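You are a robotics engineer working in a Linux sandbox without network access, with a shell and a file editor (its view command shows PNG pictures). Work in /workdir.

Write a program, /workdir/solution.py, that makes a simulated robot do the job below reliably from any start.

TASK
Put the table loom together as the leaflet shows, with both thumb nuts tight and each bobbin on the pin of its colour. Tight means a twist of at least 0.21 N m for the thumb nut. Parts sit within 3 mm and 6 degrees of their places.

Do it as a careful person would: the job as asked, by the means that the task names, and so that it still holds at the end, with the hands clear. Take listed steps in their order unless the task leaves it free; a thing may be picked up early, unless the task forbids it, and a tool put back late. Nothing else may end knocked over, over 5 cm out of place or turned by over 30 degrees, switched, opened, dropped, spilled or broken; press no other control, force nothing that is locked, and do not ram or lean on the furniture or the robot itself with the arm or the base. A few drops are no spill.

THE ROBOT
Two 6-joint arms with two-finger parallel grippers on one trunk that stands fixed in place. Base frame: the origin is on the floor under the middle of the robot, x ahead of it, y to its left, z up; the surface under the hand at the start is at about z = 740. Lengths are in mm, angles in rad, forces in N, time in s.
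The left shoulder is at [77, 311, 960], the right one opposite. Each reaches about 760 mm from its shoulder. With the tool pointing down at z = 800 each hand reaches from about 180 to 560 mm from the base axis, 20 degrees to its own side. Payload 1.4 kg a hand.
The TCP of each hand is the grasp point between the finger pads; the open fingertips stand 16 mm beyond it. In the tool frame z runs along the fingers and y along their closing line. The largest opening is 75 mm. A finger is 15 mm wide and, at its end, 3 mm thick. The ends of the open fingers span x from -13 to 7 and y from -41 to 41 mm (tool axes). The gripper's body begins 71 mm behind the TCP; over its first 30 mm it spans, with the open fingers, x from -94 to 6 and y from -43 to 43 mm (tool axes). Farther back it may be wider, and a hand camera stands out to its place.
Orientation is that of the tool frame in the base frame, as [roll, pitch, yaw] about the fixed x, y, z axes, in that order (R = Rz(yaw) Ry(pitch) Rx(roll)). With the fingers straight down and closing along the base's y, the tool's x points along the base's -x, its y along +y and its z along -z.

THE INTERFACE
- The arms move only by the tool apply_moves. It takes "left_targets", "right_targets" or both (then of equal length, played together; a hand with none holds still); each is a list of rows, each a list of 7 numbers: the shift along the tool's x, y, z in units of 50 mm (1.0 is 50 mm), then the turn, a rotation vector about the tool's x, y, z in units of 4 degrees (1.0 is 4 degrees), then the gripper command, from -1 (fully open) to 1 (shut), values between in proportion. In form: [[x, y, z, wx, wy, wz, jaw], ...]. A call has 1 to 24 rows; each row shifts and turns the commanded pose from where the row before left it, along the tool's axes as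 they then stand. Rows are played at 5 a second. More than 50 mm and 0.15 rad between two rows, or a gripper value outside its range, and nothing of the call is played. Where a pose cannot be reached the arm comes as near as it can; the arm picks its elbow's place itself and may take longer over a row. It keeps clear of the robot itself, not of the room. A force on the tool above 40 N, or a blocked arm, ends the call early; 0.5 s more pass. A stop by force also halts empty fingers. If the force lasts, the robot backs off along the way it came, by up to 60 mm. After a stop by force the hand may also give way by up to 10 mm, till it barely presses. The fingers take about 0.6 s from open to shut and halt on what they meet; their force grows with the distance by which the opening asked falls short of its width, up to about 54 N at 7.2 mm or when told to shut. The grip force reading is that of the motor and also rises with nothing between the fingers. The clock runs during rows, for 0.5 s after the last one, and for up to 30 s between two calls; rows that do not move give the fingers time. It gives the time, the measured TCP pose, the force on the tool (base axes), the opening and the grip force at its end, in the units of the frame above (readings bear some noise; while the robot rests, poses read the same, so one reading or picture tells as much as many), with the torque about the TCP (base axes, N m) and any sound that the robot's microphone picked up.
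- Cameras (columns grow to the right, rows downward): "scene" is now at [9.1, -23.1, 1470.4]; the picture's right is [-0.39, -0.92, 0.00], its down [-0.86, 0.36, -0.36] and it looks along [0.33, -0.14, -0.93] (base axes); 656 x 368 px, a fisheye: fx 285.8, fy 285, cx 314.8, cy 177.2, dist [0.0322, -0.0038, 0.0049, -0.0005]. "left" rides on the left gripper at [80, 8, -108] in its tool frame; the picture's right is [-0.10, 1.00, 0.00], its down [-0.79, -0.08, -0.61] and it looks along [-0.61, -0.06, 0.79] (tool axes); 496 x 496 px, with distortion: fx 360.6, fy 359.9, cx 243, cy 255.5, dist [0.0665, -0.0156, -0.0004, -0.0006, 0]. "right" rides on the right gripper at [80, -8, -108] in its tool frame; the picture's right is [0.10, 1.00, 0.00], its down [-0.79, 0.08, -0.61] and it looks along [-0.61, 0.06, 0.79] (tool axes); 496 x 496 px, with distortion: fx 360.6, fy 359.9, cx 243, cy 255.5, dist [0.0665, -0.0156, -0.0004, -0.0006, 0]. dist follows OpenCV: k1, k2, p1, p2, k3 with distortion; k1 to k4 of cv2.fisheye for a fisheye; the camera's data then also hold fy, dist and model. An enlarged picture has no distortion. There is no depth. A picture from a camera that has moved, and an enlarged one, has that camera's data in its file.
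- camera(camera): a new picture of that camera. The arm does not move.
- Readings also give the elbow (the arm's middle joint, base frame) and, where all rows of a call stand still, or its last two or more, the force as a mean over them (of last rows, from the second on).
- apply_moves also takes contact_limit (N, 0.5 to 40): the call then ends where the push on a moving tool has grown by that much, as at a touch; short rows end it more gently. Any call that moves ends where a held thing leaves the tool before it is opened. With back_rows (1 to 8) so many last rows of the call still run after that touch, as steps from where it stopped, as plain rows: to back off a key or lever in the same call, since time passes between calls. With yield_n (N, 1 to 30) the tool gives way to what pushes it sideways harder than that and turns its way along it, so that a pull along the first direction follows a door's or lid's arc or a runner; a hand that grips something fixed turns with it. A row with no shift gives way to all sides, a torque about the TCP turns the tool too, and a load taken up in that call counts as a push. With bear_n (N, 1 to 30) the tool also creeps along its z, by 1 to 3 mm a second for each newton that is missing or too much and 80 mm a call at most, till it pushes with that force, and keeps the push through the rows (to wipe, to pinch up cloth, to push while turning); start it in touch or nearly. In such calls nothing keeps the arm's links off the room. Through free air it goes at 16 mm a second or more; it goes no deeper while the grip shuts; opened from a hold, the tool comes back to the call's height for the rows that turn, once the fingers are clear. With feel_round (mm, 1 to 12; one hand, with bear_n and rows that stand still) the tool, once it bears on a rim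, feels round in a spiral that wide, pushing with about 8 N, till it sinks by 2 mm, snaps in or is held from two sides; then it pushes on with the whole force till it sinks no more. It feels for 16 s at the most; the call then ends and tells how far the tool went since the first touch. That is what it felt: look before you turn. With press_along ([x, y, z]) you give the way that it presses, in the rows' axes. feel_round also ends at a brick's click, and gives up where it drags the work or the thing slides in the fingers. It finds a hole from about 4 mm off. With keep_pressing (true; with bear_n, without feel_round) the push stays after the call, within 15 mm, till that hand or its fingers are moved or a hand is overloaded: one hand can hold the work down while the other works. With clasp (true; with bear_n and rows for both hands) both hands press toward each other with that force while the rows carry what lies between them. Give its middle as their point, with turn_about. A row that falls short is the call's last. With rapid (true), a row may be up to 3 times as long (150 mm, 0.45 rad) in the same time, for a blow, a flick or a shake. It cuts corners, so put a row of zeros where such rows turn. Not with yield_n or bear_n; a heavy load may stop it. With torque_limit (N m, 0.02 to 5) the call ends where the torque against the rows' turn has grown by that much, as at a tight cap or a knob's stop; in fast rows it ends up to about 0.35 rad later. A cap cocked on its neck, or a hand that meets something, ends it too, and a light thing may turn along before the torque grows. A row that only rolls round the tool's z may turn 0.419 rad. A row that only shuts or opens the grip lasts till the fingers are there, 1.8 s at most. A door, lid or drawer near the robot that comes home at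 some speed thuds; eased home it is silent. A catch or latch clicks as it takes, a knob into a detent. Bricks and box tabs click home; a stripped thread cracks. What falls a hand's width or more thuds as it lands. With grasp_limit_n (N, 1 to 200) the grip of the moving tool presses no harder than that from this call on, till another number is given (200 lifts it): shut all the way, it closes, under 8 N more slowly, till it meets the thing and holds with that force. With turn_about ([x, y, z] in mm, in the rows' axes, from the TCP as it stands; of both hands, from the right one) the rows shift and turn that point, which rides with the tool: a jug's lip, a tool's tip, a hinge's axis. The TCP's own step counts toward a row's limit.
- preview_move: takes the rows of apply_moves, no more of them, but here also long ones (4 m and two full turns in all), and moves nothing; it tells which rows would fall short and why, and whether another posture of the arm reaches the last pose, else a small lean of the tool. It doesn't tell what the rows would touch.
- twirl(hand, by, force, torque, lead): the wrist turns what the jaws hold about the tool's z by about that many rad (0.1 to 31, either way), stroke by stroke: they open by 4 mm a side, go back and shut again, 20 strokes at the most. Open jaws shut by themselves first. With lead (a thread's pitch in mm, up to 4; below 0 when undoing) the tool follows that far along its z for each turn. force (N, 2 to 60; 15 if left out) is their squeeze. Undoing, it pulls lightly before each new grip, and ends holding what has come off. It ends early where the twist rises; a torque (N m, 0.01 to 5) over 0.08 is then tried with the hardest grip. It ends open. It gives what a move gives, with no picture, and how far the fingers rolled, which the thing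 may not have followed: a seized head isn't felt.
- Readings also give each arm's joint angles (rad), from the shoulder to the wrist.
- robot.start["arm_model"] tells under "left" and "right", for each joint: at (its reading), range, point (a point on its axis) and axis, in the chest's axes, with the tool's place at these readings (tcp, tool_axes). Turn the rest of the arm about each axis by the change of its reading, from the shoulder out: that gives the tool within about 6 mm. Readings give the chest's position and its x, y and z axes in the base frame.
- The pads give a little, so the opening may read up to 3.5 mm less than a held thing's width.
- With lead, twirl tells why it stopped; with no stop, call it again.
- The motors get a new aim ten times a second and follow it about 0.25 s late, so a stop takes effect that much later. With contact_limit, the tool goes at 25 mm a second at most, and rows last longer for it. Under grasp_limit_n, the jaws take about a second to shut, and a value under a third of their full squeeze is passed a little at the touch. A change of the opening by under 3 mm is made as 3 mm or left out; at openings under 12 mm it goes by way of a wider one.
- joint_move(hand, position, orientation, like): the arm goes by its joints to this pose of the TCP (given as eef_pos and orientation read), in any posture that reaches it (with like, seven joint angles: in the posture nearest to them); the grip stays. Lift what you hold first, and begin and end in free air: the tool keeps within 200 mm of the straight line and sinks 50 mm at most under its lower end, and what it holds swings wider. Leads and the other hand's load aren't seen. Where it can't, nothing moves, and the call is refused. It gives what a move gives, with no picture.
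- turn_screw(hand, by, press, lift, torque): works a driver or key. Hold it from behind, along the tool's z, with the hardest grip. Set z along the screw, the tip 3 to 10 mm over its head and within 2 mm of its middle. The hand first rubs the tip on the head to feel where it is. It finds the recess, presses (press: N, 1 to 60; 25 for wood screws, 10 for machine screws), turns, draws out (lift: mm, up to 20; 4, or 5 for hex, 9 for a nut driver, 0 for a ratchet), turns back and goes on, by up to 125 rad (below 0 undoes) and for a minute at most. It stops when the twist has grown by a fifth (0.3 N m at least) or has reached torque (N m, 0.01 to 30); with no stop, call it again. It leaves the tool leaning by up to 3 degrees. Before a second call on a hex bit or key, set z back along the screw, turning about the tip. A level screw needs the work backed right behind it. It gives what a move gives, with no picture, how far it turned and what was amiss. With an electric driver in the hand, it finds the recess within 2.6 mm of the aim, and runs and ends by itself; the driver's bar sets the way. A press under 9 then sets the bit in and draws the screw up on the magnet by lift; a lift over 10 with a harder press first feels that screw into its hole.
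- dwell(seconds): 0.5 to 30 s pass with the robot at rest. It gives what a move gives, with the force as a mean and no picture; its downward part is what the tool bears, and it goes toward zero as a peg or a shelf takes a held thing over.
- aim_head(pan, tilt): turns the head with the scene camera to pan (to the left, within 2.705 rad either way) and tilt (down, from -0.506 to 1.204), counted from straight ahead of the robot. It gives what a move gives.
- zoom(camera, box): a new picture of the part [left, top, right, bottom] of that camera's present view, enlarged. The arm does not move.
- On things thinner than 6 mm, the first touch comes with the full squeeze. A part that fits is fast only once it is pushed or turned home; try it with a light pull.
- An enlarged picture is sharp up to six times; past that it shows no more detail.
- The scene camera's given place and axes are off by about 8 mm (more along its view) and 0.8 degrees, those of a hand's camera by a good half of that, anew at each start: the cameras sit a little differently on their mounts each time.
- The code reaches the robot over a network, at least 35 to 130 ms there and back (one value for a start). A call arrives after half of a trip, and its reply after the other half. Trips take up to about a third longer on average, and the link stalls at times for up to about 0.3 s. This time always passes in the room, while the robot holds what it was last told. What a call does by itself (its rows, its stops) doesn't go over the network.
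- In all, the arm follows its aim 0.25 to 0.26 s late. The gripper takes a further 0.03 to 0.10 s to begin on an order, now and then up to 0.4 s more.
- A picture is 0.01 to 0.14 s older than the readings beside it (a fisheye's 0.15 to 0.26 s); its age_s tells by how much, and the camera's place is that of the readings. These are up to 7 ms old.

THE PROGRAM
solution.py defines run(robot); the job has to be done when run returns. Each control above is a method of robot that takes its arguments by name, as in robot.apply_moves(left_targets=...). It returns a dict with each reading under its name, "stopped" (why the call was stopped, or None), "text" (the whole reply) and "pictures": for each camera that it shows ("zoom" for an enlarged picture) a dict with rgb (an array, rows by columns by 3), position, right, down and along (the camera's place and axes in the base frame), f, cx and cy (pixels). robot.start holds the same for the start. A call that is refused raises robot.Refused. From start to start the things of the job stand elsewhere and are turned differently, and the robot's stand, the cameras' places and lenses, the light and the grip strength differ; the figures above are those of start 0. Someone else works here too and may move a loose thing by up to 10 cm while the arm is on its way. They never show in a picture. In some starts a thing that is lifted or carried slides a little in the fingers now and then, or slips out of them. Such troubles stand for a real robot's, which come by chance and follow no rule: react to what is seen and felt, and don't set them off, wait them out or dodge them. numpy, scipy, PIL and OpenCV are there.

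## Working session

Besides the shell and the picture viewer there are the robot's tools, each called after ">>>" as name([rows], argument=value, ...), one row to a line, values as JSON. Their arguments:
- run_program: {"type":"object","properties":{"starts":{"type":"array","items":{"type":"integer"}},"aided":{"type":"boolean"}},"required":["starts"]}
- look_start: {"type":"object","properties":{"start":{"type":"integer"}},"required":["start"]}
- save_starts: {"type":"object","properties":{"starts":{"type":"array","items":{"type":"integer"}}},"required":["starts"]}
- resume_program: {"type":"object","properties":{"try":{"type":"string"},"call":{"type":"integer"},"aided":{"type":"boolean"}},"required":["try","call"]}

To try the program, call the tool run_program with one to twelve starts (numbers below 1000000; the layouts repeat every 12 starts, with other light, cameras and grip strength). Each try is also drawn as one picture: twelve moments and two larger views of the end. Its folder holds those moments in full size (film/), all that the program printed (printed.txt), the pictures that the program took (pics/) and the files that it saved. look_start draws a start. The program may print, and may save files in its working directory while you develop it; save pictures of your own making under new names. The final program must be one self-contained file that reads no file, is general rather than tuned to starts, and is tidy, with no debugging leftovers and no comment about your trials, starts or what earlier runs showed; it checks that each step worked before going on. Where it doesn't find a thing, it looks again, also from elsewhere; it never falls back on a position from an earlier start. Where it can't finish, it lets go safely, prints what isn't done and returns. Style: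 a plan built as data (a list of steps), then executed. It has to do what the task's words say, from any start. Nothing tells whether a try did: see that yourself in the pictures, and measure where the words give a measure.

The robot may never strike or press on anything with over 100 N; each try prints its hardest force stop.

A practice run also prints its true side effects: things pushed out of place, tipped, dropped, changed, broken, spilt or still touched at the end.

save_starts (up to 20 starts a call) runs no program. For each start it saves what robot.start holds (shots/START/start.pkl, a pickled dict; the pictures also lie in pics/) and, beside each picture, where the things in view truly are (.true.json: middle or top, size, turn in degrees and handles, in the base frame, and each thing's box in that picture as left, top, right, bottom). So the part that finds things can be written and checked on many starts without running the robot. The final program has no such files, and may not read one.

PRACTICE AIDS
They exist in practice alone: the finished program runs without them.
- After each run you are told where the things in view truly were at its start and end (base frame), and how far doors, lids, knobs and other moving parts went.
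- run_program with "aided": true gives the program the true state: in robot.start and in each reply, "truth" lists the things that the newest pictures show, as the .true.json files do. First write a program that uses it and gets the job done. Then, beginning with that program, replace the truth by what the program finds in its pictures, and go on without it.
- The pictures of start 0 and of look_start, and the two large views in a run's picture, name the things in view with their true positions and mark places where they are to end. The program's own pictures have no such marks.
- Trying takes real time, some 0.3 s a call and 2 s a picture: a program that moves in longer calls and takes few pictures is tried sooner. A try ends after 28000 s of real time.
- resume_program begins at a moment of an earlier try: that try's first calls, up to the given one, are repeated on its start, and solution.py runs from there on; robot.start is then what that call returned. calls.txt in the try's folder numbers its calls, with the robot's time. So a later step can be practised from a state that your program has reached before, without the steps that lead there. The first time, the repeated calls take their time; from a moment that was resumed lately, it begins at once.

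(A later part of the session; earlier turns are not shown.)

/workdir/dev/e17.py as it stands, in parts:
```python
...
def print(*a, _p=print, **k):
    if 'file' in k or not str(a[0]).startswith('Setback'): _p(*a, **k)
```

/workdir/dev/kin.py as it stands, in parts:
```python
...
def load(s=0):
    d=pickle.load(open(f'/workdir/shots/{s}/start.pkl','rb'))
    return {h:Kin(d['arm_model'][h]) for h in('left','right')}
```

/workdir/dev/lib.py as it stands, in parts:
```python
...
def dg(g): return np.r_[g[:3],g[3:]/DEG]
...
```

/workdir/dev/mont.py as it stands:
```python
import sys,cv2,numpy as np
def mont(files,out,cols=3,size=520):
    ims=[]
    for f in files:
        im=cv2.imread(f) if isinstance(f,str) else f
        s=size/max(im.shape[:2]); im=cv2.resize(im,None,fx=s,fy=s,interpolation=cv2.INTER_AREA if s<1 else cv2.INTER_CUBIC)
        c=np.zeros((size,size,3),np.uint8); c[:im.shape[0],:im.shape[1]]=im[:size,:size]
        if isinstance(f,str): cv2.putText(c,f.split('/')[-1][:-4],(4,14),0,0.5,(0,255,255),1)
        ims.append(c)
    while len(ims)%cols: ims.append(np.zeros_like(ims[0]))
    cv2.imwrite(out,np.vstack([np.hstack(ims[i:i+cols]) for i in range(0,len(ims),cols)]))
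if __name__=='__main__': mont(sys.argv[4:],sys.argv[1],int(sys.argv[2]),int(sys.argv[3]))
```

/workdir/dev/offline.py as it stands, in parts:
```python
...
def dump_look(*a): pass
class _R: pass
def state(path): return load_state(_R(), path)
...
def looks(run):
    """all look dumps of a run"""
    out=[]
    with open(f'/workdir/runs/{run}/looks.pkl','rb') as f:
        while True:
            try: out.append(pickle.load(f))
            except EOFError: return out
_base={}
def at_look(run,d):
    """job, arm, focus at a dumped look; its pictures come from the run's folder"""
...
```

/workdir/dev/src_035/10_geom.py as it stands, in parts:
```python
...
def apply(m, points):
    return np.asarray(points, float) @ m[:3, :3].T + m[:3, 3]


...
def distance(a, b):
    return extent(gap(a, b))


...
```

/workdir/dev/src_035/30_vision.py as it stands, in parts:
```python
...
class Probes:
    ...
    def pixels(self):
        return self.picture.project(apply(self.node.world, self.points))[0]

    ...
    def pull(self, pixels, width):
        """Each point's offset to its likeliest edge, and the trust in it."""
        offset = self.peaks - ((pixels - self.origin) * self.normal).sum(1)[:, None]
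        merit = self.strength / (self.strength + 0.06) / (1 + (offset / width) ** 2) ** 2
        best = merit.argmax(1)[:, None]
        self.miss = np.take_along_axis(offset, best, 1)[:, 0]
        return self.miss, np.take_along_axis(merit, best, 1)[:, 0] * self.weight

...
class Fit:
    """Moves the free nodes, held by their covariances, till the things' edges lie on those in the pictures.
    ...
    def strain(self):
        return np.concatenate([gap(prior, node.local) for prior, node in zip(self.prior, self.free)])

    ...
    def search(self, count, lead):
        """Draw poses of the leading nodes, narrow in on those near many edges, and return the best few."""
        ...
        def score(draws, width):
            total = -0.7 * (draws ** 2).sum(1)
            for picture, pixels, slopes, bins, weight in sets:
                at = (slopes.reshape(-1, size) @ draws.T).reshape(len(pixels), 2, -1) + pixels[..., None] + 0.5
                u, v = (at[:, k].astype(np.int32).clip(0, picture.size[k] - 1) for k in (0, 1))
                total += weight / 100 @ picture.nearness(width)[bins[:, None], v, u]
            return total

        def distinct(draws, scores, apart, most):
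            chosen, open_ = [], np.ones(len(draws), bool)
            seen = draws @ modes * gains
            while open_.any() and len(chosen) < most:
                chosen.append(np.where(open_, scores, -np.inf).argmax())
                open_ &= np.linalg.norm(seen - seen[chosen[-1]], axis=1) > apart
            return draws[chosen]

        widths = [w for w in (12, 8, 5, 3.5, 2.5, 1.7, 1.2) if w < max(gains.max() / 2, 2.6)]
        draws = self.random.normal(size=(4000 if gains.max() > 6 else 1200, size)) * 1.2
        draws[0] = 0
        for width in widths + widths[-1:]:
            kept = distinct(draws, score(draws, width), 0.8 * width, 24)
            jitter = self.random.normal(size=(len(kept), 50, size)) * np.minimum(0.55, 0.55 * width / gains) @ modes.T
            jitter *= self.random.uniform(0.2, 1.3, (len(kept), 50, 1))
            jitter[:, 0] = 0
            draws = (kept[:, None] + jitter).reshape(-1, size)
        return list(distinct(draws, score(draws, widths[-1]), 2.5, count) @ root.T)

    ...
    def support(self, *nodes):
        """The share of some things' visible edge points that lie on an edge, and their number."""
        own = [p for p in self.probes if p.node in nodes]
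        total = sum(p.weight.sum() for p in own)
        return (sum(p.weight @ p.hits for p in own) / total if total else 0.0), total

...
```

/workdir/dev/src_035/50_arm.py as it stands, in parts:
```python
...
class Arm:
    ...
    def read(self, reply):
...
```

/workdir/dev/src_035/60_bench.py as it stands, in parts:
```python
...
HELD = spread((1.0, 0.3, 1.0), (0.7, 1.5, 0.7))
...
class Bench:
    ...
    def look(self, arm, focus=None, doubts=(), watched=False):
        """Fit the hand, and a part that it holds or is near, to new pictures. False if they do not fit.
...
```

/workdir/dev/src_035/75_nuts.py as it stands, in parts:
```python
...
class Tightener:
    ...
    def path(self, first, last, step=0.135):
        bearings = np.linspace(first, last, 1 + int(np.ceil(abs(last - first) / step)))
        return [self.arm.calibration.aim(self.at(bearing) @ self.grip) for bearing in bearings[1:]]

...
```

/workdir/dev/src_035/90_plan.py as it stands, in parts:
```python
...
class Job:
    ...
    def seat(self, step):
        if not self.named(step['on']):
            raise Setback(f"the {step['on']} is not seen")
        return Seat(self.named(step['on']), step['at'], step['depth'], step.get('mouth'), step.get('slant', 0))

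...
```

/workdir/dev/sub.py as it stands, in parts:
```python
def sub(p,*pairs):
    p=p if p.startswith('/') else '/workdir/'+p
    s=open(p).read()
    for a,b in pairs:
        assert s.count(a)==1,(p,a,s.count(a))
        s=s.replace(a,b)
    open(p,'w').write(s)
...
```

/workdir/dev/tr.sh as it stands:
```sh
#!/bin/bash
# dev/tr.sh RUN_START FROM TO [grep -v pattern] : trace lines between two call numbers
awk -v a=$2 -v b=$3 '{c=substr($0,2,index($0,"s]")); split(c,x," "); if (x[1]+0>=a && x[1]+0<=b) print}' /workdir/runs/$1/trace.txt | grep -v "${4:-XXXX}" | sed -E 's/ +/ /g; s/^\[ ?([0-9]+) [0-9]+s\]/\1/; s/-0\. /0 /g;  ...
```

View /tmp/m.png

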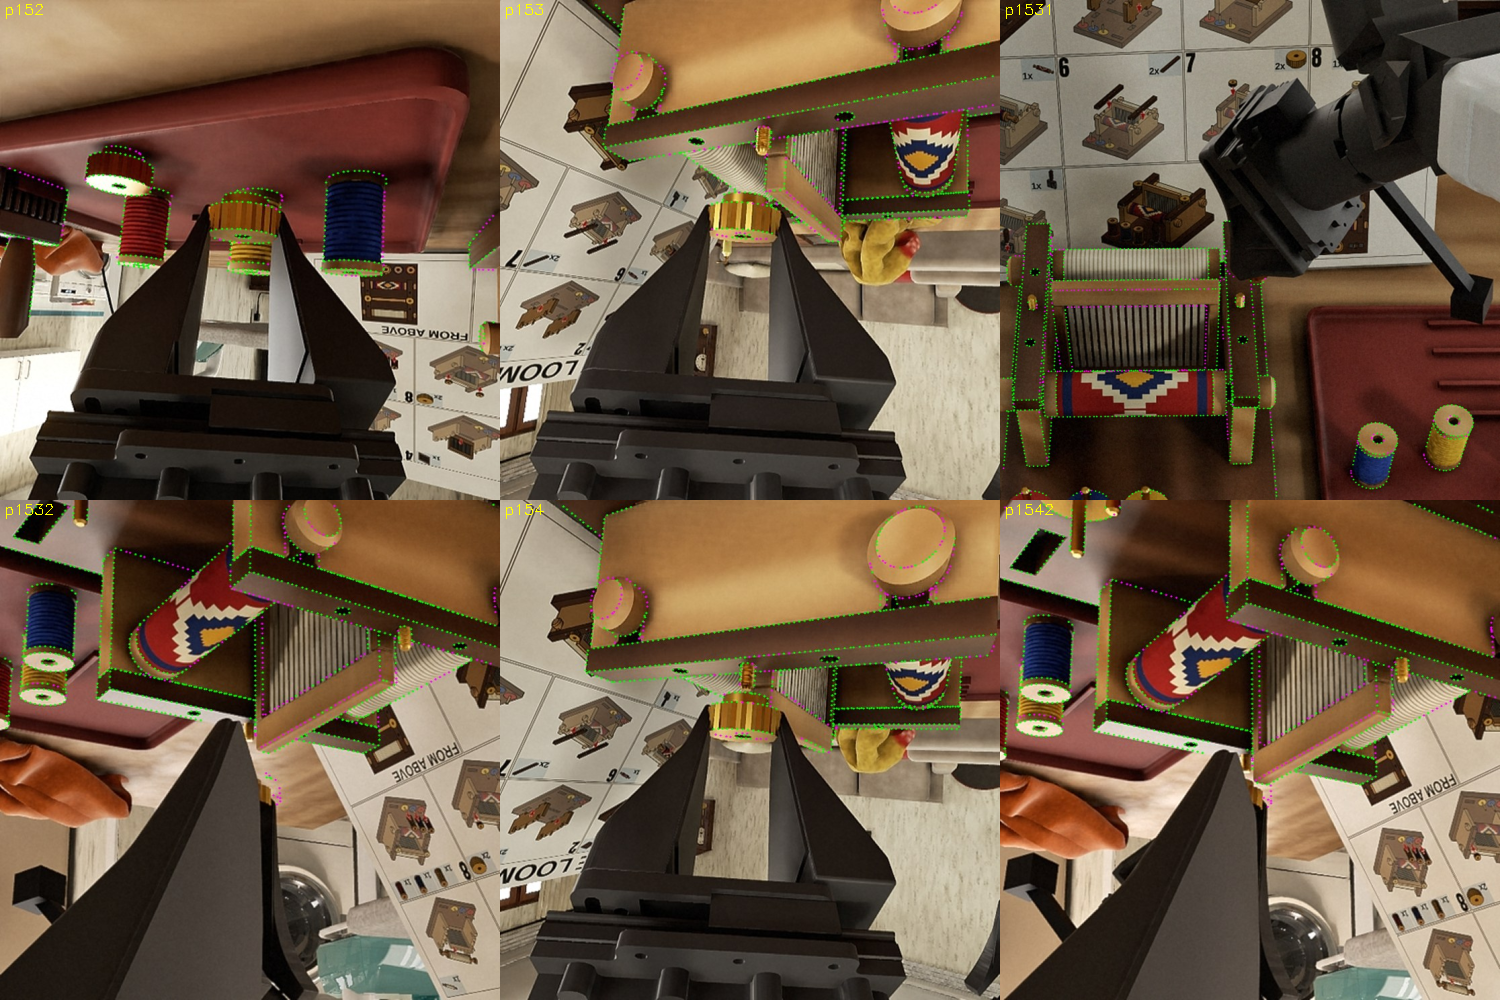

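```bash
cd /workdir; cat > /tmp/te.py <<'E'
import glob,re,collections,sys,numpy as np
E=collections.defaultdict(list)
for f in sorted(glob.glob(f'/workdir/runs/{sys.argv[1]}_start*/trace.txt')):
    if '037_start5' in f: continue
    L=open(f).read().split('\n'); step=''
    for i,l in enumerate(L):
        if 'STEP' in l: step=l.split()[-1]
        m=re.search(r'over seat.*truth-est \[(.*?)\](\*?)',l)
        if m:
            e=np.array(m.group(1).split(),float); g=re.search(r'grades (\S+) (\S+)',L[i-1])
            E[step].append((np.linalg.norm(e[:2]),f[14:-10],l[1:4],e,m.group(2),g.groups() if g else None))
for k,v in E.items():
    n=np.array([x[0] for x in v]); print(k,len(v),'median %.1f p90 %.1f p99 %.1f'%tuple(np.quantile(n,[.5,.9,.99])), 'grade q', np.quantile([float(x[5][1]) for x in v if x[5]],[.02,.1,.5]).round(2))
    for x in sorted(v,key=lambda x:-x[0])[:5]:
        if x[0]>2.4: print('    ',x[1:])
E
python3 /tmp/te.py '03[1-7]'; grep -n "def look" -A48 src/60_bench.py | grep DEV | cut -c1-500
```

```text
side 116 median 0.4 p90 0.8 p99 1.3 grade q [0.72 0.75 0.79]
heddle 97 median 0.5 p90 1.0 p99 1.3 grade q [0.65 0.7  0.79]
roller 132 median 0.4 p90 0.8 p99 1.1 grade q [0.68 0.74 0.82]
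rail 119 median 0.5 p90 1.1 p99 1.4 grade q [0.8  0.86 0.9 ]
nut 129 median 0.6 p90 1.0 p99 1.7 grade q [0.68 0.76 0.85]
     ('037_start3', '529', array([-2.3, -4.3,  2.3]), '', ('0.83', '0.50'))
bobbin 156 median 0.4 p90 0.8 p99 1.6 grade q [0.76 0.84 0.91]
comb 48 median 0.5 p90 1.0 p99 1.3 grade q [0.59 0.66 0.76]
116-        dump_look(self, arm, focus, doubts, watched, arms)  #DEV
130-            show(fit, f'look {arm.name} hand {dg(fit.strain()[:6])} rest {np.round(fit.support(*rest), 2)}' + (f' {focus.name} {dg(fit.strain()[6:12])} {np.round(fit.support(focus), 2)}' if focus else '') + ' grades ' + ' '.join(f'{g:.2f}' for g in grades) + ''.join(f' !{t.name} {fit.support(t)[0]:.2f}/{fit.support(t)[1]:.0f}' for t in rest if fit.support(t)[0] < 0.4 and fit.support(t)[1] > 10))  #DEV
```

```bash
cd /workdir; dev/tr.sh 037_start1 498 546 "look\|over seat" 120 | head -24; dev/tr.sh 037_start5 93 140 "lag\|look" 200 | head -24; grep -c "leg .* put \[ *3[0-9][0-9]" runs/03[1-6]*/trace.txt | awk -F: '{s+=$2} END{print s}'; python3 - <<'E'
import glob,re,collections
C=collections.defaultdict(list)
for f in sorted(glob.glob('/workdir/runs/03[1-7]_start*/trace.txt')):
    step=''
    for l in open(f):
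        if 'STEP' in l: step=' '.join(l.split()[-2:])
        m=re.search(r' direct (\S+)',l)
        if m: C[step].append(float(m.group(1)))
import numpy as np
for k,v in C.items():
    v=np.array(v); print(k,len(v),np.round(np.quantile(v[np.isfinite(v)],[.1,.5,.9,1]),1),'inf',(~np.isfinite(v)).sum())
E
```

```text
499 lag [-5.7 2.9 -9.8 0.7 1.7 -0.2] bias [ 0.1 -1.4 1 -0.1 -0.1 0.1] trail [ 1 1 1 -1 1 1.]
503 lag [-1.6 -0.2 -2.7 -0.1 0.4 -0.2] bias [-3.4 0.3 -4.8 0.3 0.9 0 ] trail [ 1 1 1 -1 1 1.]
507 lag [-0.4 0.2 -3.7 0 0 0.1] bias [-4.3 0.2 -6.5 0.2 1.2 -0.2] trail [ 1 1 1 -1 1 1.]
511 lag [-1.5 0.3 -3.3 0.3 0.5 -0.1] bias [-4.6 0.3 -8.7 0.3 1.2 -0.1] trail [ 1 1 1 -1 1 1.]
515 lag [-0.7 0 -4 0 0.2 0.2] bias [ -5.5 0.5 -10.6 0.5 1.4 -0.1] trail [ 1 1 1 -1 1 1.]
519 lag [-0.1 0.6 -3.8 0.4 -0.1 0 ] bias [ -5.9 0.5 -13 0.5 1.5 0 ] trail [ 1 1 1 -1 1 1.]
523 lag [-0.1 0.8 -5 0.4 0.2 -0.1] bias [ -6 0.8 -15.3 0.7 1.5 0 ] trail [ 1 1 1 -1 1 1.]
527 lag [ 2 0.2 -7.9 0.3 -0.8 0 ] bias [ -6 1.3 -18.3 0.9 1.6 -0.1] trail [-1 1 1 -1 -1 1.]
527 SETBACK something is in the way
529 lag [ 5.9 -3.3 19 -1.2 -1.6 -0.2] bias [ -6 1.3 -18.3 0.9 1.6 -0.1] trail [-0.9 1 1 -1 -1 1 ]
529 SETBACK something is in the way
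531 lag [ 5.3 -2.8 18 -1 -1.2 0 ] bias [ -6 1.3 -18.3 0.9 1.6 -0.1] trail [-0.9 1 0.8 -1 -1 -0.9]
531 SETBACK something is in the way
534 lag [ 7 -3.1 19.2 -0.9 -1.7 0 ] bias [ -6 1.3 -18.3 0.9 1.6 -0.1] trail [ 1 1 1 -1 1 1.]
534 SETBACK something is in the way
536 lag [ 6.4 -3.8 20 -1 -1.6 0.3] bias [ -6 1.3 -18.3 0.9 1.6 -0.1] trail [-0.9 1 1 -1 1 -0.9]
536 SETBACK something is in the way
538 lag [ 5.9 -3.7 18.2 -1.2 -1.3 0.2] bias [ -6 1.3 -18.3 0.9 1.6 -0.1] trail [-0.9 1 1 -1 -1 1 ]
538 SETBACK something is in the way
540 lag [ 6.2 -3.7 18.7 -1 -1.5 0.3] bias [ -6 1.3 -18.3 0.9 1.6 -0.1] trail [-0.9 1 1 -1 1 1 ]
540 SETBACK something is in the way
542 lag [ 6.3 -2.9 18.8 -0.6 -1.2 0 ] bias [ -6 1.3 -18.3 0.9 1.6 -0.1] trail [-0.9 1 1 -1 1 1 ]
544 lag [ 6.9 -4.1 19.9 -1.1 -1.4 0.1] bias [ -6 1.3 -18.3 0.9 1.6 -0.1] trail [-0.9 1 1 -1 1 1 ]
546 lag [ 6.8 -4.4 19.3 -1.1 -1.5 0 ] bias [ -6 1.3 -18.3 0.9 1.6 -0.1] trail [-0.9 1 1 -1 1 1 ]
93 DROPPED left side from 41 [550.2 235.2 825.3] -> ([547.0, 289.0, 760.0], 94.0, 97)
93 SETBACK dropped on purpose
94 drift [ 0.3 -0.4 1 -0.1 0.2 -0.3] bias [ 1.3 -0.5 1.1 -0.2 -0.3 0.2]
102 p027 survey boa 0.90 sid 0.94 hed 0.88 rol 0.91 rol 0.88 rai 0.98 rai 0.78 com 0.81 bob 0.87 bob 0.81 bob 0.81 nut 0.91 nut 0.93 head [ 0.1 0.2 0.1 0 0 0 ]
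108 p030 examine side 0.23/920 at [556.4 253.9 862.3] lean 13 moved [ 1.1 7 15.5 -13.3 1.4 0.5] overlap False truth-est [ -9.4 35.1 -103.3]* tilt 97
110 p031 examine side 0.25/877 at [558.1 255.7 862.3] lean 11 moved [ 0.5 10.6 15 -11.2 4.3 6 ] overlap False truth-est [ -11.1 33.3 -103.3]* tilt 97
112 p032 examine side 0.24/905 at [541.5 244.5 853.3] lean 5 moved [-9.6 5.2 5.3 -4.8 -3.3 -4.5] overlap False truth-est [ 5.5 44.5 -94.3]* tilt 97
114 p033 examine side 0.24/922 at [544.1 247.5 864.5] lean 10 moved [ -5.6 3 17.1 -10.3 -5.5 -10.4] overlap False truth-est [ 2.9 41.5 -105.5]* tilt 97
114 guesses [(np.float64(0.45), [553.0, 294.0, 748.0], 90), (np.float64(0.43), [514.0, -24.0, 815.0], 0), (np.float64(0.39), [531.0, -24.0, 815.0], 0), (np.float64(0.39), [549.0, -24.0, 815.0], 0)]
116 p034 examine side 0.58/522 at [552 291.2 752.1] lean 96 moved [-2.2 -2.7 9.9 -5.7 -1.6 -1.4] overlap False truth-est [-5 -2.2 6.9]* tilt 97
118 p035 examine side 0.28/839 at [518.9 -1.8 818.6] lean 18 moved [ 5.9 5.6 6.4 -18.3 -0.1 2.6] overlap False truth-est [ 90.1 -193.2 -17.6]* tilt 0
120 p036 examine side 0.35/860 at [530.6 -25.1 815.8] lean 2 moved [ 0.2 -3.2 0.9 -2.2 -0.8 0.1] overlap False truth-est [ 78.4 -169.9 -14.8]* tilt 0
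122 p037 examine side 0.28/763 at [544.6 -0.5 819.1] lean 17 moved [ -3.4 8.2 6.4 -16.7 -0.5 4.4] overlap False truth-est [ 64.4 -194.5 -18.1]* tilt 0
122 guesses [(np.float64(0.58), [647.0, -4.0, 793.0], 0), (np.float64(0.54), [659.0, -20.0, 793.0], 0), (np.float64(0.52), [653.0, 15.0, 797.0], 0), (np.float64(0.49), [642.0, 29.0, 797.0], 0)]
124 p038 examine side 0.34/497 at [658.4 -20.1 788.7] lean 12 moved [ 5 -7.8 -3.1 9.5 7.2 0.3] overlap True truth-est [ -49.4 -174.9 12.3]* tilt 0
126 p039 examine side 0.32/530 at [662.8 -26.2 789 ] lean 1 moved [ 3.5 -5.3 -4 0.8 0.8 0.5] overlap True truth-est [ -53.8 -168.8 12 ]* tilt 0
128 p040 examine side 0.29/595 at [668 -6.5 791.2] lean 11 moved [ 8.8 -13.4 -4.4 8.4 6.5 0 ] overlap True truth-est [ -59 -188.5 9.8]* tilt 0
130 p041 examine side 0.31/624 at [649.1 18.5 803.4] lean 10 moved [ 1.5 -3.3 7.5 8.1 6.1 0 ] overlap False truth-est [ -40.1 -213.5 -2.4]* tilt 0
130 guesses [(np.float64(0.49), [544.0, 555.0, 793.0], 0), (np.float64(0.46), [574.0, 452.0, 748.0], 90), (np.float64(0.39), [593.0, 556.0, 793.0], 0), (np.float64(0.39), [482.0, -152.0, 770.0], 90)]
132 p042 examine side 0.31/408 at [541.9 564.7 794.6] lean 6 moved [-3.1 4.3 1.9 -6.1 0.7 -1.5] overlap False truth-est [ 5.1 -275.7 -35.6]* tilt 97
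134 p043 examine side 0.27/551 at [571.8 459.9 749.5] lean 91 moved [-2.6 7.6 1.7 -1.8 0.6 0.1] overlap False truth-est [ -24.8 -170.9 9.5]* tilt 97
136 p044 examine side 0.21/366 at [588.7 552.7 795.1] lean 10 moved [ -3.4 -12.3 2.7 -10 -2.2 -8.4] overlap False truth-est [ -41.7 -263.7 -36.1]* tilt 97
138 p045 examine side 0.33/836 at [ 483.3 -167 759.5] lean 85 moved [ 1.2 -11.2 -14.8 7.5 5.1 3.9] overlap True truth-est [125.7 -28 41.5]* tilt 0
138 saved state 138
2
right side 50 [1.  2.8 3.  3.5] inf 0
left side 52 [0.6 0.8 1.2 1.2] inf 2
the heddle 54 [2.8 3.2 3.6 3.8] inf 0
warp roller 62 [2.9 4.6 5.2 5.7] inf 8
kilim roller 53 [1.7 2.1 2.5 3. ] inf 0
right rail 56 [3.9 5.2 6.  8. ] inf 0
left rail 50 [3.3 3.6 4.4 4.6] inf 0
right nut 64 [2.6 2.7 3.5 3.9] inf 2
left nut 50 [3.7 4.  4.9 5.5] inf 3
yellow bobbin 52 [0.7 0.7 0.8 0.8] inf 0
blue bobbin 51 [0.7 0.8 1.  1. ] inf 0
red bobbin 51 [0.9 0.9 1.1 1.2] inf 0
the comb 56 [1.2 1.2 1.2 1.3] inf 0
```

```bash
cd /workdir; cat dev/lib.py | cut -c1-220 | head -30; python3 - <<'E'
import glob,re,collections,numpy as np
C=collections.defaultdict(list)
for f in sorted(glob.glob('/workdir/runs/03[1-7]_start*/trace.txt')):
    if '037_start5' in f: continue
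    L=open(f).read().split('\n'); last=None
    for i,l in enumerate(L):
        m=re.search(r'p(\d+) look \w+ hand .*\] (\w+) \[.*grades (\S+) (\S+)',l)
        if m:
            call=l[1:4]
            if call!=last:
                nxt=[x for x in L[i+1:i+6] if ' look ' not in x][0]; prv=L[i-1]
                kind=next((k for k in ('over seat','seen','released','at grip','nut at') if k in nxt),'held' if 'width' in prv else 'other')
                C[m.group(2),kind].append(float(m.group(4)))
            last=call
for k in sorted(C):
    v=np.array(C[k]); print(k,len(v),'<.5',(v<=.5).sum(),'.5-.6',((v>.5)&(v<=.6)).sum(),'.6-.65',((v>.6)&(v<=.65)).sum(),'.65-.7',((v>.65)&(v<=.7)).sum(),'med',np.median(v))
E
```

```text
import glob,pickle,sys,time
sys.path.insert(0,'/workdir/dev')
log=print
def show(f,t): print(t)
for _f in sorted(glob.glob('/workdir/src/*.py')):
    exec(compile(open(_f).read(),_f,'exec'))
from mont import mont
np.set_printoptions(precision=2,suppress=True,linewidth=200)
def campose(d): 
    return pose(d['position'],Rotation.from_matrix(np.array([d['right'],d['down'],d['along']]).T).as_matrix())
def dg(g): return np.r_[g[:3],g[3:]/DEG]
def overlay(fit,pic,scale=2,box=None):
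    im=cv2.resize(pic.rgb[...,::-1],None,fx=scale,fy=scale,interpolation=cv2.INTER_CUBIC).copy()
    for p in fit.probes:
        if p.picture is pic:
            miss=p.miss if p.miss is not None else np.zeros(len(p))
            for (u,v),m in zip((p.pixels()+.5)*scale-.5,miss):
                cv2.circle(im,(int(round(u*8)),int(round(v*8))),9,(0,255,0) if abs(m)<1 else (255,0,255),-1,cv2.LINE_AA,3)
    return im
def loadlog(run): return pickle.load(open(glob.glob(f'/workdir/runs/{run:03d}_*/log.pkl')[0],'rb'))
def true_world(truth):
    out=[]
    for t in truth:
        k=[k for k in SHAPES if k in t['name']]
        if not k: continue
        k=k[0]; x,y,z=t['centre']; yaw=t['yaw']*DEG
        if k in('board','side','rail','tray'): yaw+=np.pi/2
        z0=z if k=='roller' else t['foot_top_z'][0]
        out.append(Node(t['name'],flat(x,y,z0,yaw),SHAPES[k],cov=spread((1,1,.05),(.05,.05,1))))
    return outTraceback (most recent call last):
  File "<stdin>", line 13, in <module>
ValueError: could not convert string to float: '!heddle'
```

```bash
cd /workdir; cat > /tmp/gr.py <<'E'
import glob,re,collections,numpy as np
C=collections.defaultdict(list); W=[]
for f in sorted(glob.glob('/workdir/runs/03[1-7]_start*/trace.txt')):
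    if '037_start5' in f: continue
    L=open(f).read().split('\n'); last=None
    for i,l in enumerate(L):
        m=re.search(r'p(\d+) look \w+ hand .*\] (\w+) \[.*grades ([\d.]+) ([\d.]+)',l)
        if m:
            call=l[1:4]
            if call!=last:
                nxt=[x for x in L[i+1:i+7] if ' look ' not in x][0]; prv=L[i-1]
                kind=next((k for k in ('over seat','seen','released','at grip','nut at') if k in nxt),'held' if 'width' in prv else 'other')
                C[m.group(2),kind].append(float(m.group(4))); W.append((f.split('/')[3],int(m.group(1)),m.group(2),kind,float(m.group(3)),float(m.group(4))))
            last=call
import pickle; pickle.dump(W,open('/tmp/W.pkl','wb'))
for k in sorted(C):
    v=np.array(C[k]); print(k,len(v),'<.5',(v<=.5).sum(),'.5-.6',((v>.5)&(v<=.6)).sum(),'.6-.65',((v>.6)&(v<=.65)).sum(),'.65-.7',((v>.65)&(v<=.7)).sum(),'med',np.median(v))
E
python3 /tmp/gr.py
```

```text
('bobbin', 'at grip') 154 <.5 0 .5-.6 3 .6-.65 5 .65-.7 8 med 0.93
('bobbin', 'held') 147 <.5 2 .5-.6 3 .6-.65 1 .65-.7 2 med 0.91
('bobbin', 'other') 276 <.5 0 .5-.6 2 .6-.65 1 .65-.7 3 med 0.91
('bobbin', 'over seat') 156 <.5 1 .5-.6 2 .6-.65 0 .65-.7 0 med 0.91
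('bobbin', 'released') 129 <.5 0 .5-.6 0 .6-.65 0 .65-.7 0 med 0.86
('bobbin', 'seen') 134 <.5 0 .5-.6 2 .6-.65 1 .65-.7 1 med 0.875
('comb', 'at grip') 52 <.5 2 .5-.6 10 .6-.65 12 .65-.7 9 med 0.67
('comb', 'held') 49 <.5 6 .5-.6 19 .6-.65 8 .65-.7 8 med 0.6
('comb', 'other') 91 <.5 3 .5-.6 8 .6-.65 5 .65-.7 7 med 0.75
('comb', 'over seat') 48 <.5 0 .5-.6 2 .6-.65 3 .65-.7 3 med 0.76
('comb', 'released') 41 <.5 0 .5-.6 1 .6-.65 3 .65-.7 10 med 0.72
('comb', 'seen') 52 <.5 19 .5-.6 14 .6-.65 8 .65-.7 5 med 0.55
('heddle', 'at grip') 53 <.5 1 .5-.6 3 .6-.65 4 .65-.7 5 med 0.89
('heddle', 'held') 52 <.5 6 .5-.6 6 .6-.65 5 .65-.7 1 med 0.86
('heddle', 'other') 111 <.5 0 .5-.6 4 .6-.65 12 .65-.7 10 med 0.8
('heddle', 'over seat') 97 <.5 0 .5-.6 0 .6-.65 4 .65-.7 9 med 0.78
('heddle', 'released') 45 <.5 0 .5-.6 0 .6-.65 8 .65-.7 12 med 0.74
('heddle', 'seen') 49 <.5 0 .5-.6 1 .6-.65 5 .65-.7 14 med 0.72
('nut', 'at grip') 253 <.5 0 .5-.6 1 .6-.65 2 .65-.7 4 med 0.9
('nut', 'held') 96 <.5 0 .5-.6 0 .6-.65 0 .65-.7 0 med 0.91
('nut', 'nut at') 1097 <.5 6 .5-.6 36 .6-.65 30 .65-.7 30 med 0.88
('nut', 'other') 309 <.5 1 .5-.6 1 .6-.65 1 .65-.7 0 med 0.9
('nut', 'over seat') 129 <.5 1 .5-.6 0 .6-.65 0 .65-.7 5 med 0.85
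('nut', 'released') 85 <.5 1 .5-.6 0 .6-.65 0 .65-.7 0 med 0.91
('nut', 'seen') 108 <.5 4 .5-.6 1 .6-.65 4 .65-.7 6 med 0.82
('rail', 'at grip') 106 <.5 1 .5-.6 2 .6-.65 0 .65-.7 1 med 0.98
('rail', 'held') 100 <.5 0 .5-.6 0 .6-.65 0 .65-.7 0 med 0.97
('rail', 'other') 188 <.5 3 .5-.6 0 .6-.65 0 .65-.7 0 med 0.965
('rail', 'over seat') 119 <.5 0 .5-.6 1 .6-.65 0 .65-.7 0 med 0.9
('rail', 'released') 86 <.5 0 .5-.6 0 .6-.65 0 .65-.7 0 med 0.9
('rail', 'seen') 99 <.5 2 .5-.6 0 .6-.65 0 .65-.7 0 med 0.87
('roller', 'at grip') 121 <.5 0 .5-.6 1 .6-.65 1 .65-.7 8 med 0.82
('roller', 'held') 99 <.5 0 .5-.6 2 .6-.65 3 .65-.7 11 med 0.82
('roller', 'other') 434 <.5 1 .5-.6 2 .6-.65 10 .65-.7 15 med 0.8
('roller', 'over seat') 132 <.5 1 .5-.6 1 .6-.65 0 .65-.7 3 med 0.82
('roller', 'released') 95 <.5 1 .5-.6 2 .6-.65 0 .65-.7 6 med 0.79
('roller', 'seen') 101 <.5 0 .5-.6 2 .6-.65 1 .65-.7 0 med 0.8
('side', 'at grip') 111 <.5 2 .5-.6 6 .6-.65 7 .65-.7 5 med 0.88
('side', 'held') 98 <.5 1 .5-.6 9 .6-.65 3 .65-.7 5 med 0.86
('side', 'other') 188 <.5 1 .5-.6 3 .6-.65 3 .65-.7 7 med 0.835
('side', 'over seat') 116 <.5 0 .5-.6 0 .6-.65 1 .65-.7 0 med 0.79
('side', 'released') 90 <.5 0 .5-.6 1 .6-.65 0 .65-.7 5 med 0.77
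('side', 'seen') 91 <.5 0 .5-.6 0 .6-.65 1 .65-.7 4 med 0.79
```

```bash
cd /workdir; sed -i 's/^def dg(g): return np.r_\[g\[:3\],g\[3:\]\/DEG\]/def heading(m): return np.arctan2(m[1, 0], m[0, 0])\ndef lean_of(m): return np.arccos(np.clip(m[2, 2], -1, 1))\n&/' dev/lib.py; cat > /tmp/one.py <<'E'
exec(open('/workdir/dev/offline.py').read())
run='037_start3'
d=[d for d in looks(run) if d['pic']==153][0]
job,arm,focus=at_look(run,d); b=job.bench
_refine=Fit.refine
def refine(self,*a):
    s0=self.strain(); m=_refine(self,*a); print('   from',dg(s0[6:12]),'to',dg(self.strain()[6:12]),'merit %.1f'%m,'focus',np.round(self.support(focus),2), 'focus merit %.1f'%sum(p.pull(p.pixels(),1.0)[1].sum() for p in self.probes if p.node is focus)); return m
Fit.refine=refine
b.look(arm,focus,d['doubts'],True)
job,arm,focus=at_look(run,d); b=job.bench
b.look(arm,focus,[HELD],True)
E
python3 /tmp/one.py 2>&1 | cut -c1-200
```

```text
Traceback (most recent call last):
  File "/tmp/one.py", line 4, in <module>
    job,arm,focus=at_look(run,d); b=job.bench
                  ~~~~~~~^^^^^^^
  File "<string>", line 41, in at_look
  File "<string>", line 8, in state
  File "<string>", line 19, in load_state
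  File "/workdir/src/90_plan.py", line 47, in __init__
    self.troubles = (Setback, robot.Refused, np.linalg.LinAlgError)
                              ^^^^^^^^^^^^^
AttributeError: '_R' object has no attribute 'Refused'
```

```bash
cd /workdir; sed -i 's/^class _R: pass/class _R: Refused=ValueError/' dev/offline.py; python3 /tmp/one.py 2>&1 | cut -c1-200
```

```text
   from [-2.33 -0.19  4.85  0.52  2.68  0.39] to [-1.35  0.13  3.98  0.09  3.73 -0.1 ] merit 1367.5 focus [ 0.68 79.  ] focus merit 31.8
   from [-7.62 -0.17 -5.38 -0.54  1.24 -0.22] to [-7.77  0.03 -5.51  0.09  1.   -0.09] merit 1358.9 focus [ 0.66 67.  ] focus merit 25.2
   from [ 2.87 -0.26 -7.15  0.11 -6.18  1.3 ] to [ 0.37  0.01 -1.98  0.07 -2.94 -0.06] merit 1362.8 focus [ 0.88 68.  ] focus merit 32.9
   from [-1.35  0.13  3.98  0.09  3.73 -0.1 ] to [-1.27  0.07  3.87  0.07  3.8  -0.08] merit 1194.7 focus [ 0.71 77.  ] focus merit 30.2
look right hand [ 0.96 -0.04  0.5   0.04 -0.11 -0.08] rest [   0.88 2440.74] nut [-1.27  0.07  3.87  0.07  3.8  -0.08] [ 0.71 77.  ] grades 0.81 0.52
   from [-0.14  0.24  0.2  -0.64 -1.08 -0.01] to [ 0.55  0.04 -0.63  0.08  0.32 -0.08] merit 1382.2 focus [ 0.94 71.  ] focus merit 49.4
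   from [-4.02  0.01  0.19  0.51  3.89 -0.21] to [-2.19 -0.02 -1.14 -0.02  1.09  0.02] merit 1346.4 focus [ 0.58 65.  ] focus merit 16.5
   from [ 2.31 -0.43  2.67 -1.55 -1.64  0.05] to [ 2.39 -0.    1.65 -0.01 -0.08  0.01] merit 1339.4 focus [ 0.56 77.  ] focus merit 13.7
   from [ 0.55  0.04 -0.63  0.08  0.32 -0.08] to [ 0.35  0.04 -0.32  0.06  0.31 -0.06] merit 1210.6 focus [ 0.96 71.  ] focus merit 47.0
look right hand [ 0.85 -0.17  0.56  0.03 -0.12 -0.1 ] rest [   0.88 2438.16] nut [ 0.35  0.04 -0.32  0.06  0.31 -0.06] [ 0.94 71.  ] grades 0.81 0.72
```

```bash
cd /workdir; python3 - <<'E'
import sys; sys.path.insert(0,'/workdir/dev')
from sub import *
sub('src/30_vision.py', ('''            kept = distinct(draws, score(draws, width), 0.8 * width, 24)
''','''            kept = distinct(draws, score(draws, width), 0.8 * width, 24)
            kept = np.vstack([kept, np.r_[kept[0, :-6], np.zeros(6)]])      # the last node may not have moved at all
'''))
E
python3 /tmp/one.py 2>&1 | cut -c1-200 | head -5
cat > /tmp/cmp.py <<'E'
exec(open('/workdir/dev/offline.py').read())
import inspect
show=lambda f,t: R.append((f.merit,t))
src=open('/workdir/dev/src_035/30_vision.py').read(); ns=dict(globals()); exec(src,ns); old=ns['Fit'].search; new=Fit.search
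W=pickle.load(open('/tmp/W.pkl','rb')); rng=np.random.default_rng(int(sys.argv[1]))
W=[w for w in W if w[0][:3] in('034','036','037')]
sel=[w for w in W if w[5]<0.62 and w[3]!='nut at']; sel=[sel[i] for i in rng.permutation(len(sel))[:45]]+[W[i] for i in rng.permutation(len(W))[:45]]
cache={}
for w in sorted(sel):
    if w[0] not in cache: cache={w[0]:looks(w[0])}; _base.clear()
    d=[d for d in cache[w[0]] if d['pic']==w[1]]
    if not d: continue
    d=d[0]; out=[]
    for s in (old,new):
        Fit.search=s; R=[]; job,arm,focus=at_look(w[0],d); good=job.bench.look(arm,focus,d['doubts'],d['watched']); out.append((good,focus.world,R[0][0],R[0][1].split('grades')[1][:10],len(R)))
    dd=distance(out[0][1],out[1][1]); mm=np.linalg.norm(apply(out[0][1],focus.shape.middle)-apply(out[1][1],focus.shape.middle))
    if mm>0.7 or out[0][0]!=out[1][0]:
        ts=[t for t in d['truth'] if focus.name in t['name']]
        err=[round(min(np.linalg.norm(t['centre']-apply(o[1],focus.shape.middle)) for t in ts),1) if ts else None for o in out]
        print(w[:4],'diff %.1f'%mm,[(o[0],round(o[2]),o[3],o[4]) for o in out],'err',err,flush=True)
print('done',len(sel))
E
(python3 /tmp/cmp.py 1 > /tmp/c1.txt 2>&1 &) ; timeout 500 python3 /tmp/cmp.py 2 2>&1 | cut -c1-220; sleep 20; cut -c1-220 /tmp/c1.txt
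```

```text
   from [-0.65 -0.07  1.18  0.1   0.15 -0.14] to [ 0.88 -0.02 -1.14  0.05  0.51 -0.05] merit 1375.9 focus [ 0.99 68.  ] focus merit 48.6
   from [-5.39  0.52 -7.93 -0.81  4.   -0.05] to [-6.43  0.04 -7.32 -0.01  1.39  0.01] merit 1356.1 focus [ 0.62 63.  ] focus merit 20.5
   from [ 2.83 -0.03  2.79  0.17  1.26  0.43] to [ 2.42 -0.05  2.29 -0.06 -0.12  0.06] merit 1348.6 focus [ 0.49 79.  ] focus merit 19.3
   from [ 0.88 -0.02 -1.14  0.05  0.51 -0.05] to [ 0.97  0.01 -1.27  0.07  0.56 -0.07] merit 1209.4 focus [ 1. 70.] focus merit 49.4
look right hand [ 0.92 -0.16  0.55  0.04 -0.11 -0.08] rest [   0.88 2435.89] nut [ 0.97  0.01 -1.27  0.07  0.56 -0.07] [ 1. 70.] grades 0.82 0.98
('034_start73', 13, 'side', 'at grip') diff 4.0 [(np.True_, 224, ' 0.83 0.47', 2), (np.True_, 223, ' 0.82 0.48', 2)] err [np.float64(3.3), np.float64(7.3)]
('034_start73', 192, 'comb', 'seen') diff 0.8 [(np.True_, 1155, ' 0.82 0.60', 1), (np.True_, 1133, ' 0.81 0.57', 1)] err [np.float64(1.1), np.float64(0.6)]
('034_start76', 13, 'side', 'at grip') diff 5.3 [(np.True_, 198, ' 0.72 0.44', 2), (np.True_, 197, ' 0.72 0.44', 2)] err [np.float64(4.3), np.float64(5.3)]
('034_start76', 13, 'side', 'at grip') diff 5.3 [(np.True_, 198, ' 0.72 0.44', 2), (np.True_, 197, ' 0.72 0.44', 2)] err [np.float64(4.3), np.float64(5.3)]
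('034_start78', 196, 'comb', 'over seat') diff 1.4 [(np.True_, 1282, ' 0.76 0.61', 1), (np.True_, 1276, ' 0.77 0.68', 1)] err [np.float64(2.3), np.float64(1.6)]
('034_start79', 12, 'side', 'other') diff 1.2 [(np.True_, 174, ' 0.80 0.79', 1), (np.True_, 178, ' 0.78 0.80', 1)] err [np.float64(1.0), np.float64(2.1)]
('034_start79', 50, 'roller', 'other') diff 1.9 [(np.True_, 650, ' 0.74 0.45', 2), (np.True_, 648, ' 0.75 0.44', 4)] err [np.float64(1.2), np.float64(1.3)]
('034_start79', 53, 'roller', 'seen') diff 0.9 [(np.True_, 606, ' 0.82 0.52', 1), (np.True_, 597, ' 0.82 0.53', 1)] err [np.float64(0.6), np.float64(0.7)]
('034_start79', 54, 'roller', 'released') diff 0.9 [(np.True_, 710, ' 0.78 0.43', 2), (np.True_, 714, ' 0.78 0.41', 3)] err [np.float64(1.1), np.float64(1.4)]
('037_start3', 153, 'nut', 'other') diff 6.1 [(np.True_, 1195, ' 0.81 0.52', 1), (np.True_, 1209, ' 0.82 0.98', 1)] err [np.float64(5.6), np.float64(0.9)]
('037_start3', 250, 'comb', 'seen') diff 0.9 [(np.True_, 1256, ' 0.71 0.61', 1), (np.True_, 1239, ' 0.88 0.49', 2)] err [np.float64(1.5), np.float64(1.4)]
done 90
('034_start73', 192, 'comb', 'seen') diff 0.8 [(np.True_, 1155, ' 0.82 0.60', 1), (np.True_, 1133, ' 0.81 0.57', 1)] err [np.float64(1.1), np.float64(0.6)]
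('034_start79', 53, 'roller', 'seen') diff 0.9 [(np.True_, 606, ' 0.82 0.52', 1), (np.True_, 597, ' 0.82 0.53', 1)] err [np.float64(0.6), np.float64(0.7)]
('034_start79', 54, 'roller', 'released') diff 0.9 [(np.True_, 710, ' 0.78 0.43', 2), (np.True_, 714, ' 0.78 0.41', 3)] err [np.float64(1.1), np.float64(1.4)]
('037_start0', 234, 'comb', 'other') diff 1.0 [(np.True_, 45, ' 0.81 0.50', 3), (np.True_, 46, ' 0.81 0.50', 2)] err [np.float64(0.6), np.float64(1.5)]
('037_start1', 22, 'side', 'other') diff 0.8 [(np.True_, 168, ' 0.67 0.65', 1), (np.True_, 165, ' 0.67 0.77', 1)] err [np.float64(1.6), np.float64(1.2)]
('037_start1', 136, 'rail', 'other') diff 2.2 [(np.True_, 128, ' 0.86 0.36', 3), (np.True_, 124, ' 0.84 0.34', 3)] err [np.float64(25.3), np.float64(23.8)]
('037_start3', 154, 'nut', 'over seat') diff 1.0 [(np.True_, 1242, ' 0.83 0.50', 1), (np.True_, 1240, ' 0.83 0.47', 2)] err [np.float64(4.8), np.float64(4.2)]
('037_start4', 38, 'side', 'held') diff 0.7 [(np.True_, 119, ' 0.76 0.99', 1), (np.True_, 120, ' 0.76 0.99', 1)] err [np.float64(3.3), np.float64(2.6)]
('037_start6', 262, 'comb', 'seen') diff 1.3 [(np.True_, 1068, ' 0.78 0.54', 1), (np.True_, 1069, ' 0.78 0.79', 1)] err [np.float64(2.0), np.float64(2.1)]
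done 90
```

```bash
cd /workdir && ls && cmp solution.py dev/final_035.py && echo same && wc -l src/* && diff -r src dev/src_035
```

```text
build.py
dev
pics
runs
shots
solution.py
src
start0
same
   104 src/10_geom.py
   139 src/20_shape.py
   143 src/25_parts.py
   327 src/30_vision.py
   113 src/35_search.py
   223 src/40_kinematics.py
    98 src/45_grips.py
   231 src/50_arm.py
   147 src/60_bench.py
   187 src/65_survey.py
   373 src/70_builder.py
   100 src/75_nuts.py
    70 src/80_rollers.py
   142 src/90_plan.py
  2397 total
diff -r src/30_vision.py dev/src_035/30_vision.py
273d272
<             kept = np.vstack([kept, np.r_[kept[0, :-6], np.zeros(6)]])      # the last node may not have moved at all
```

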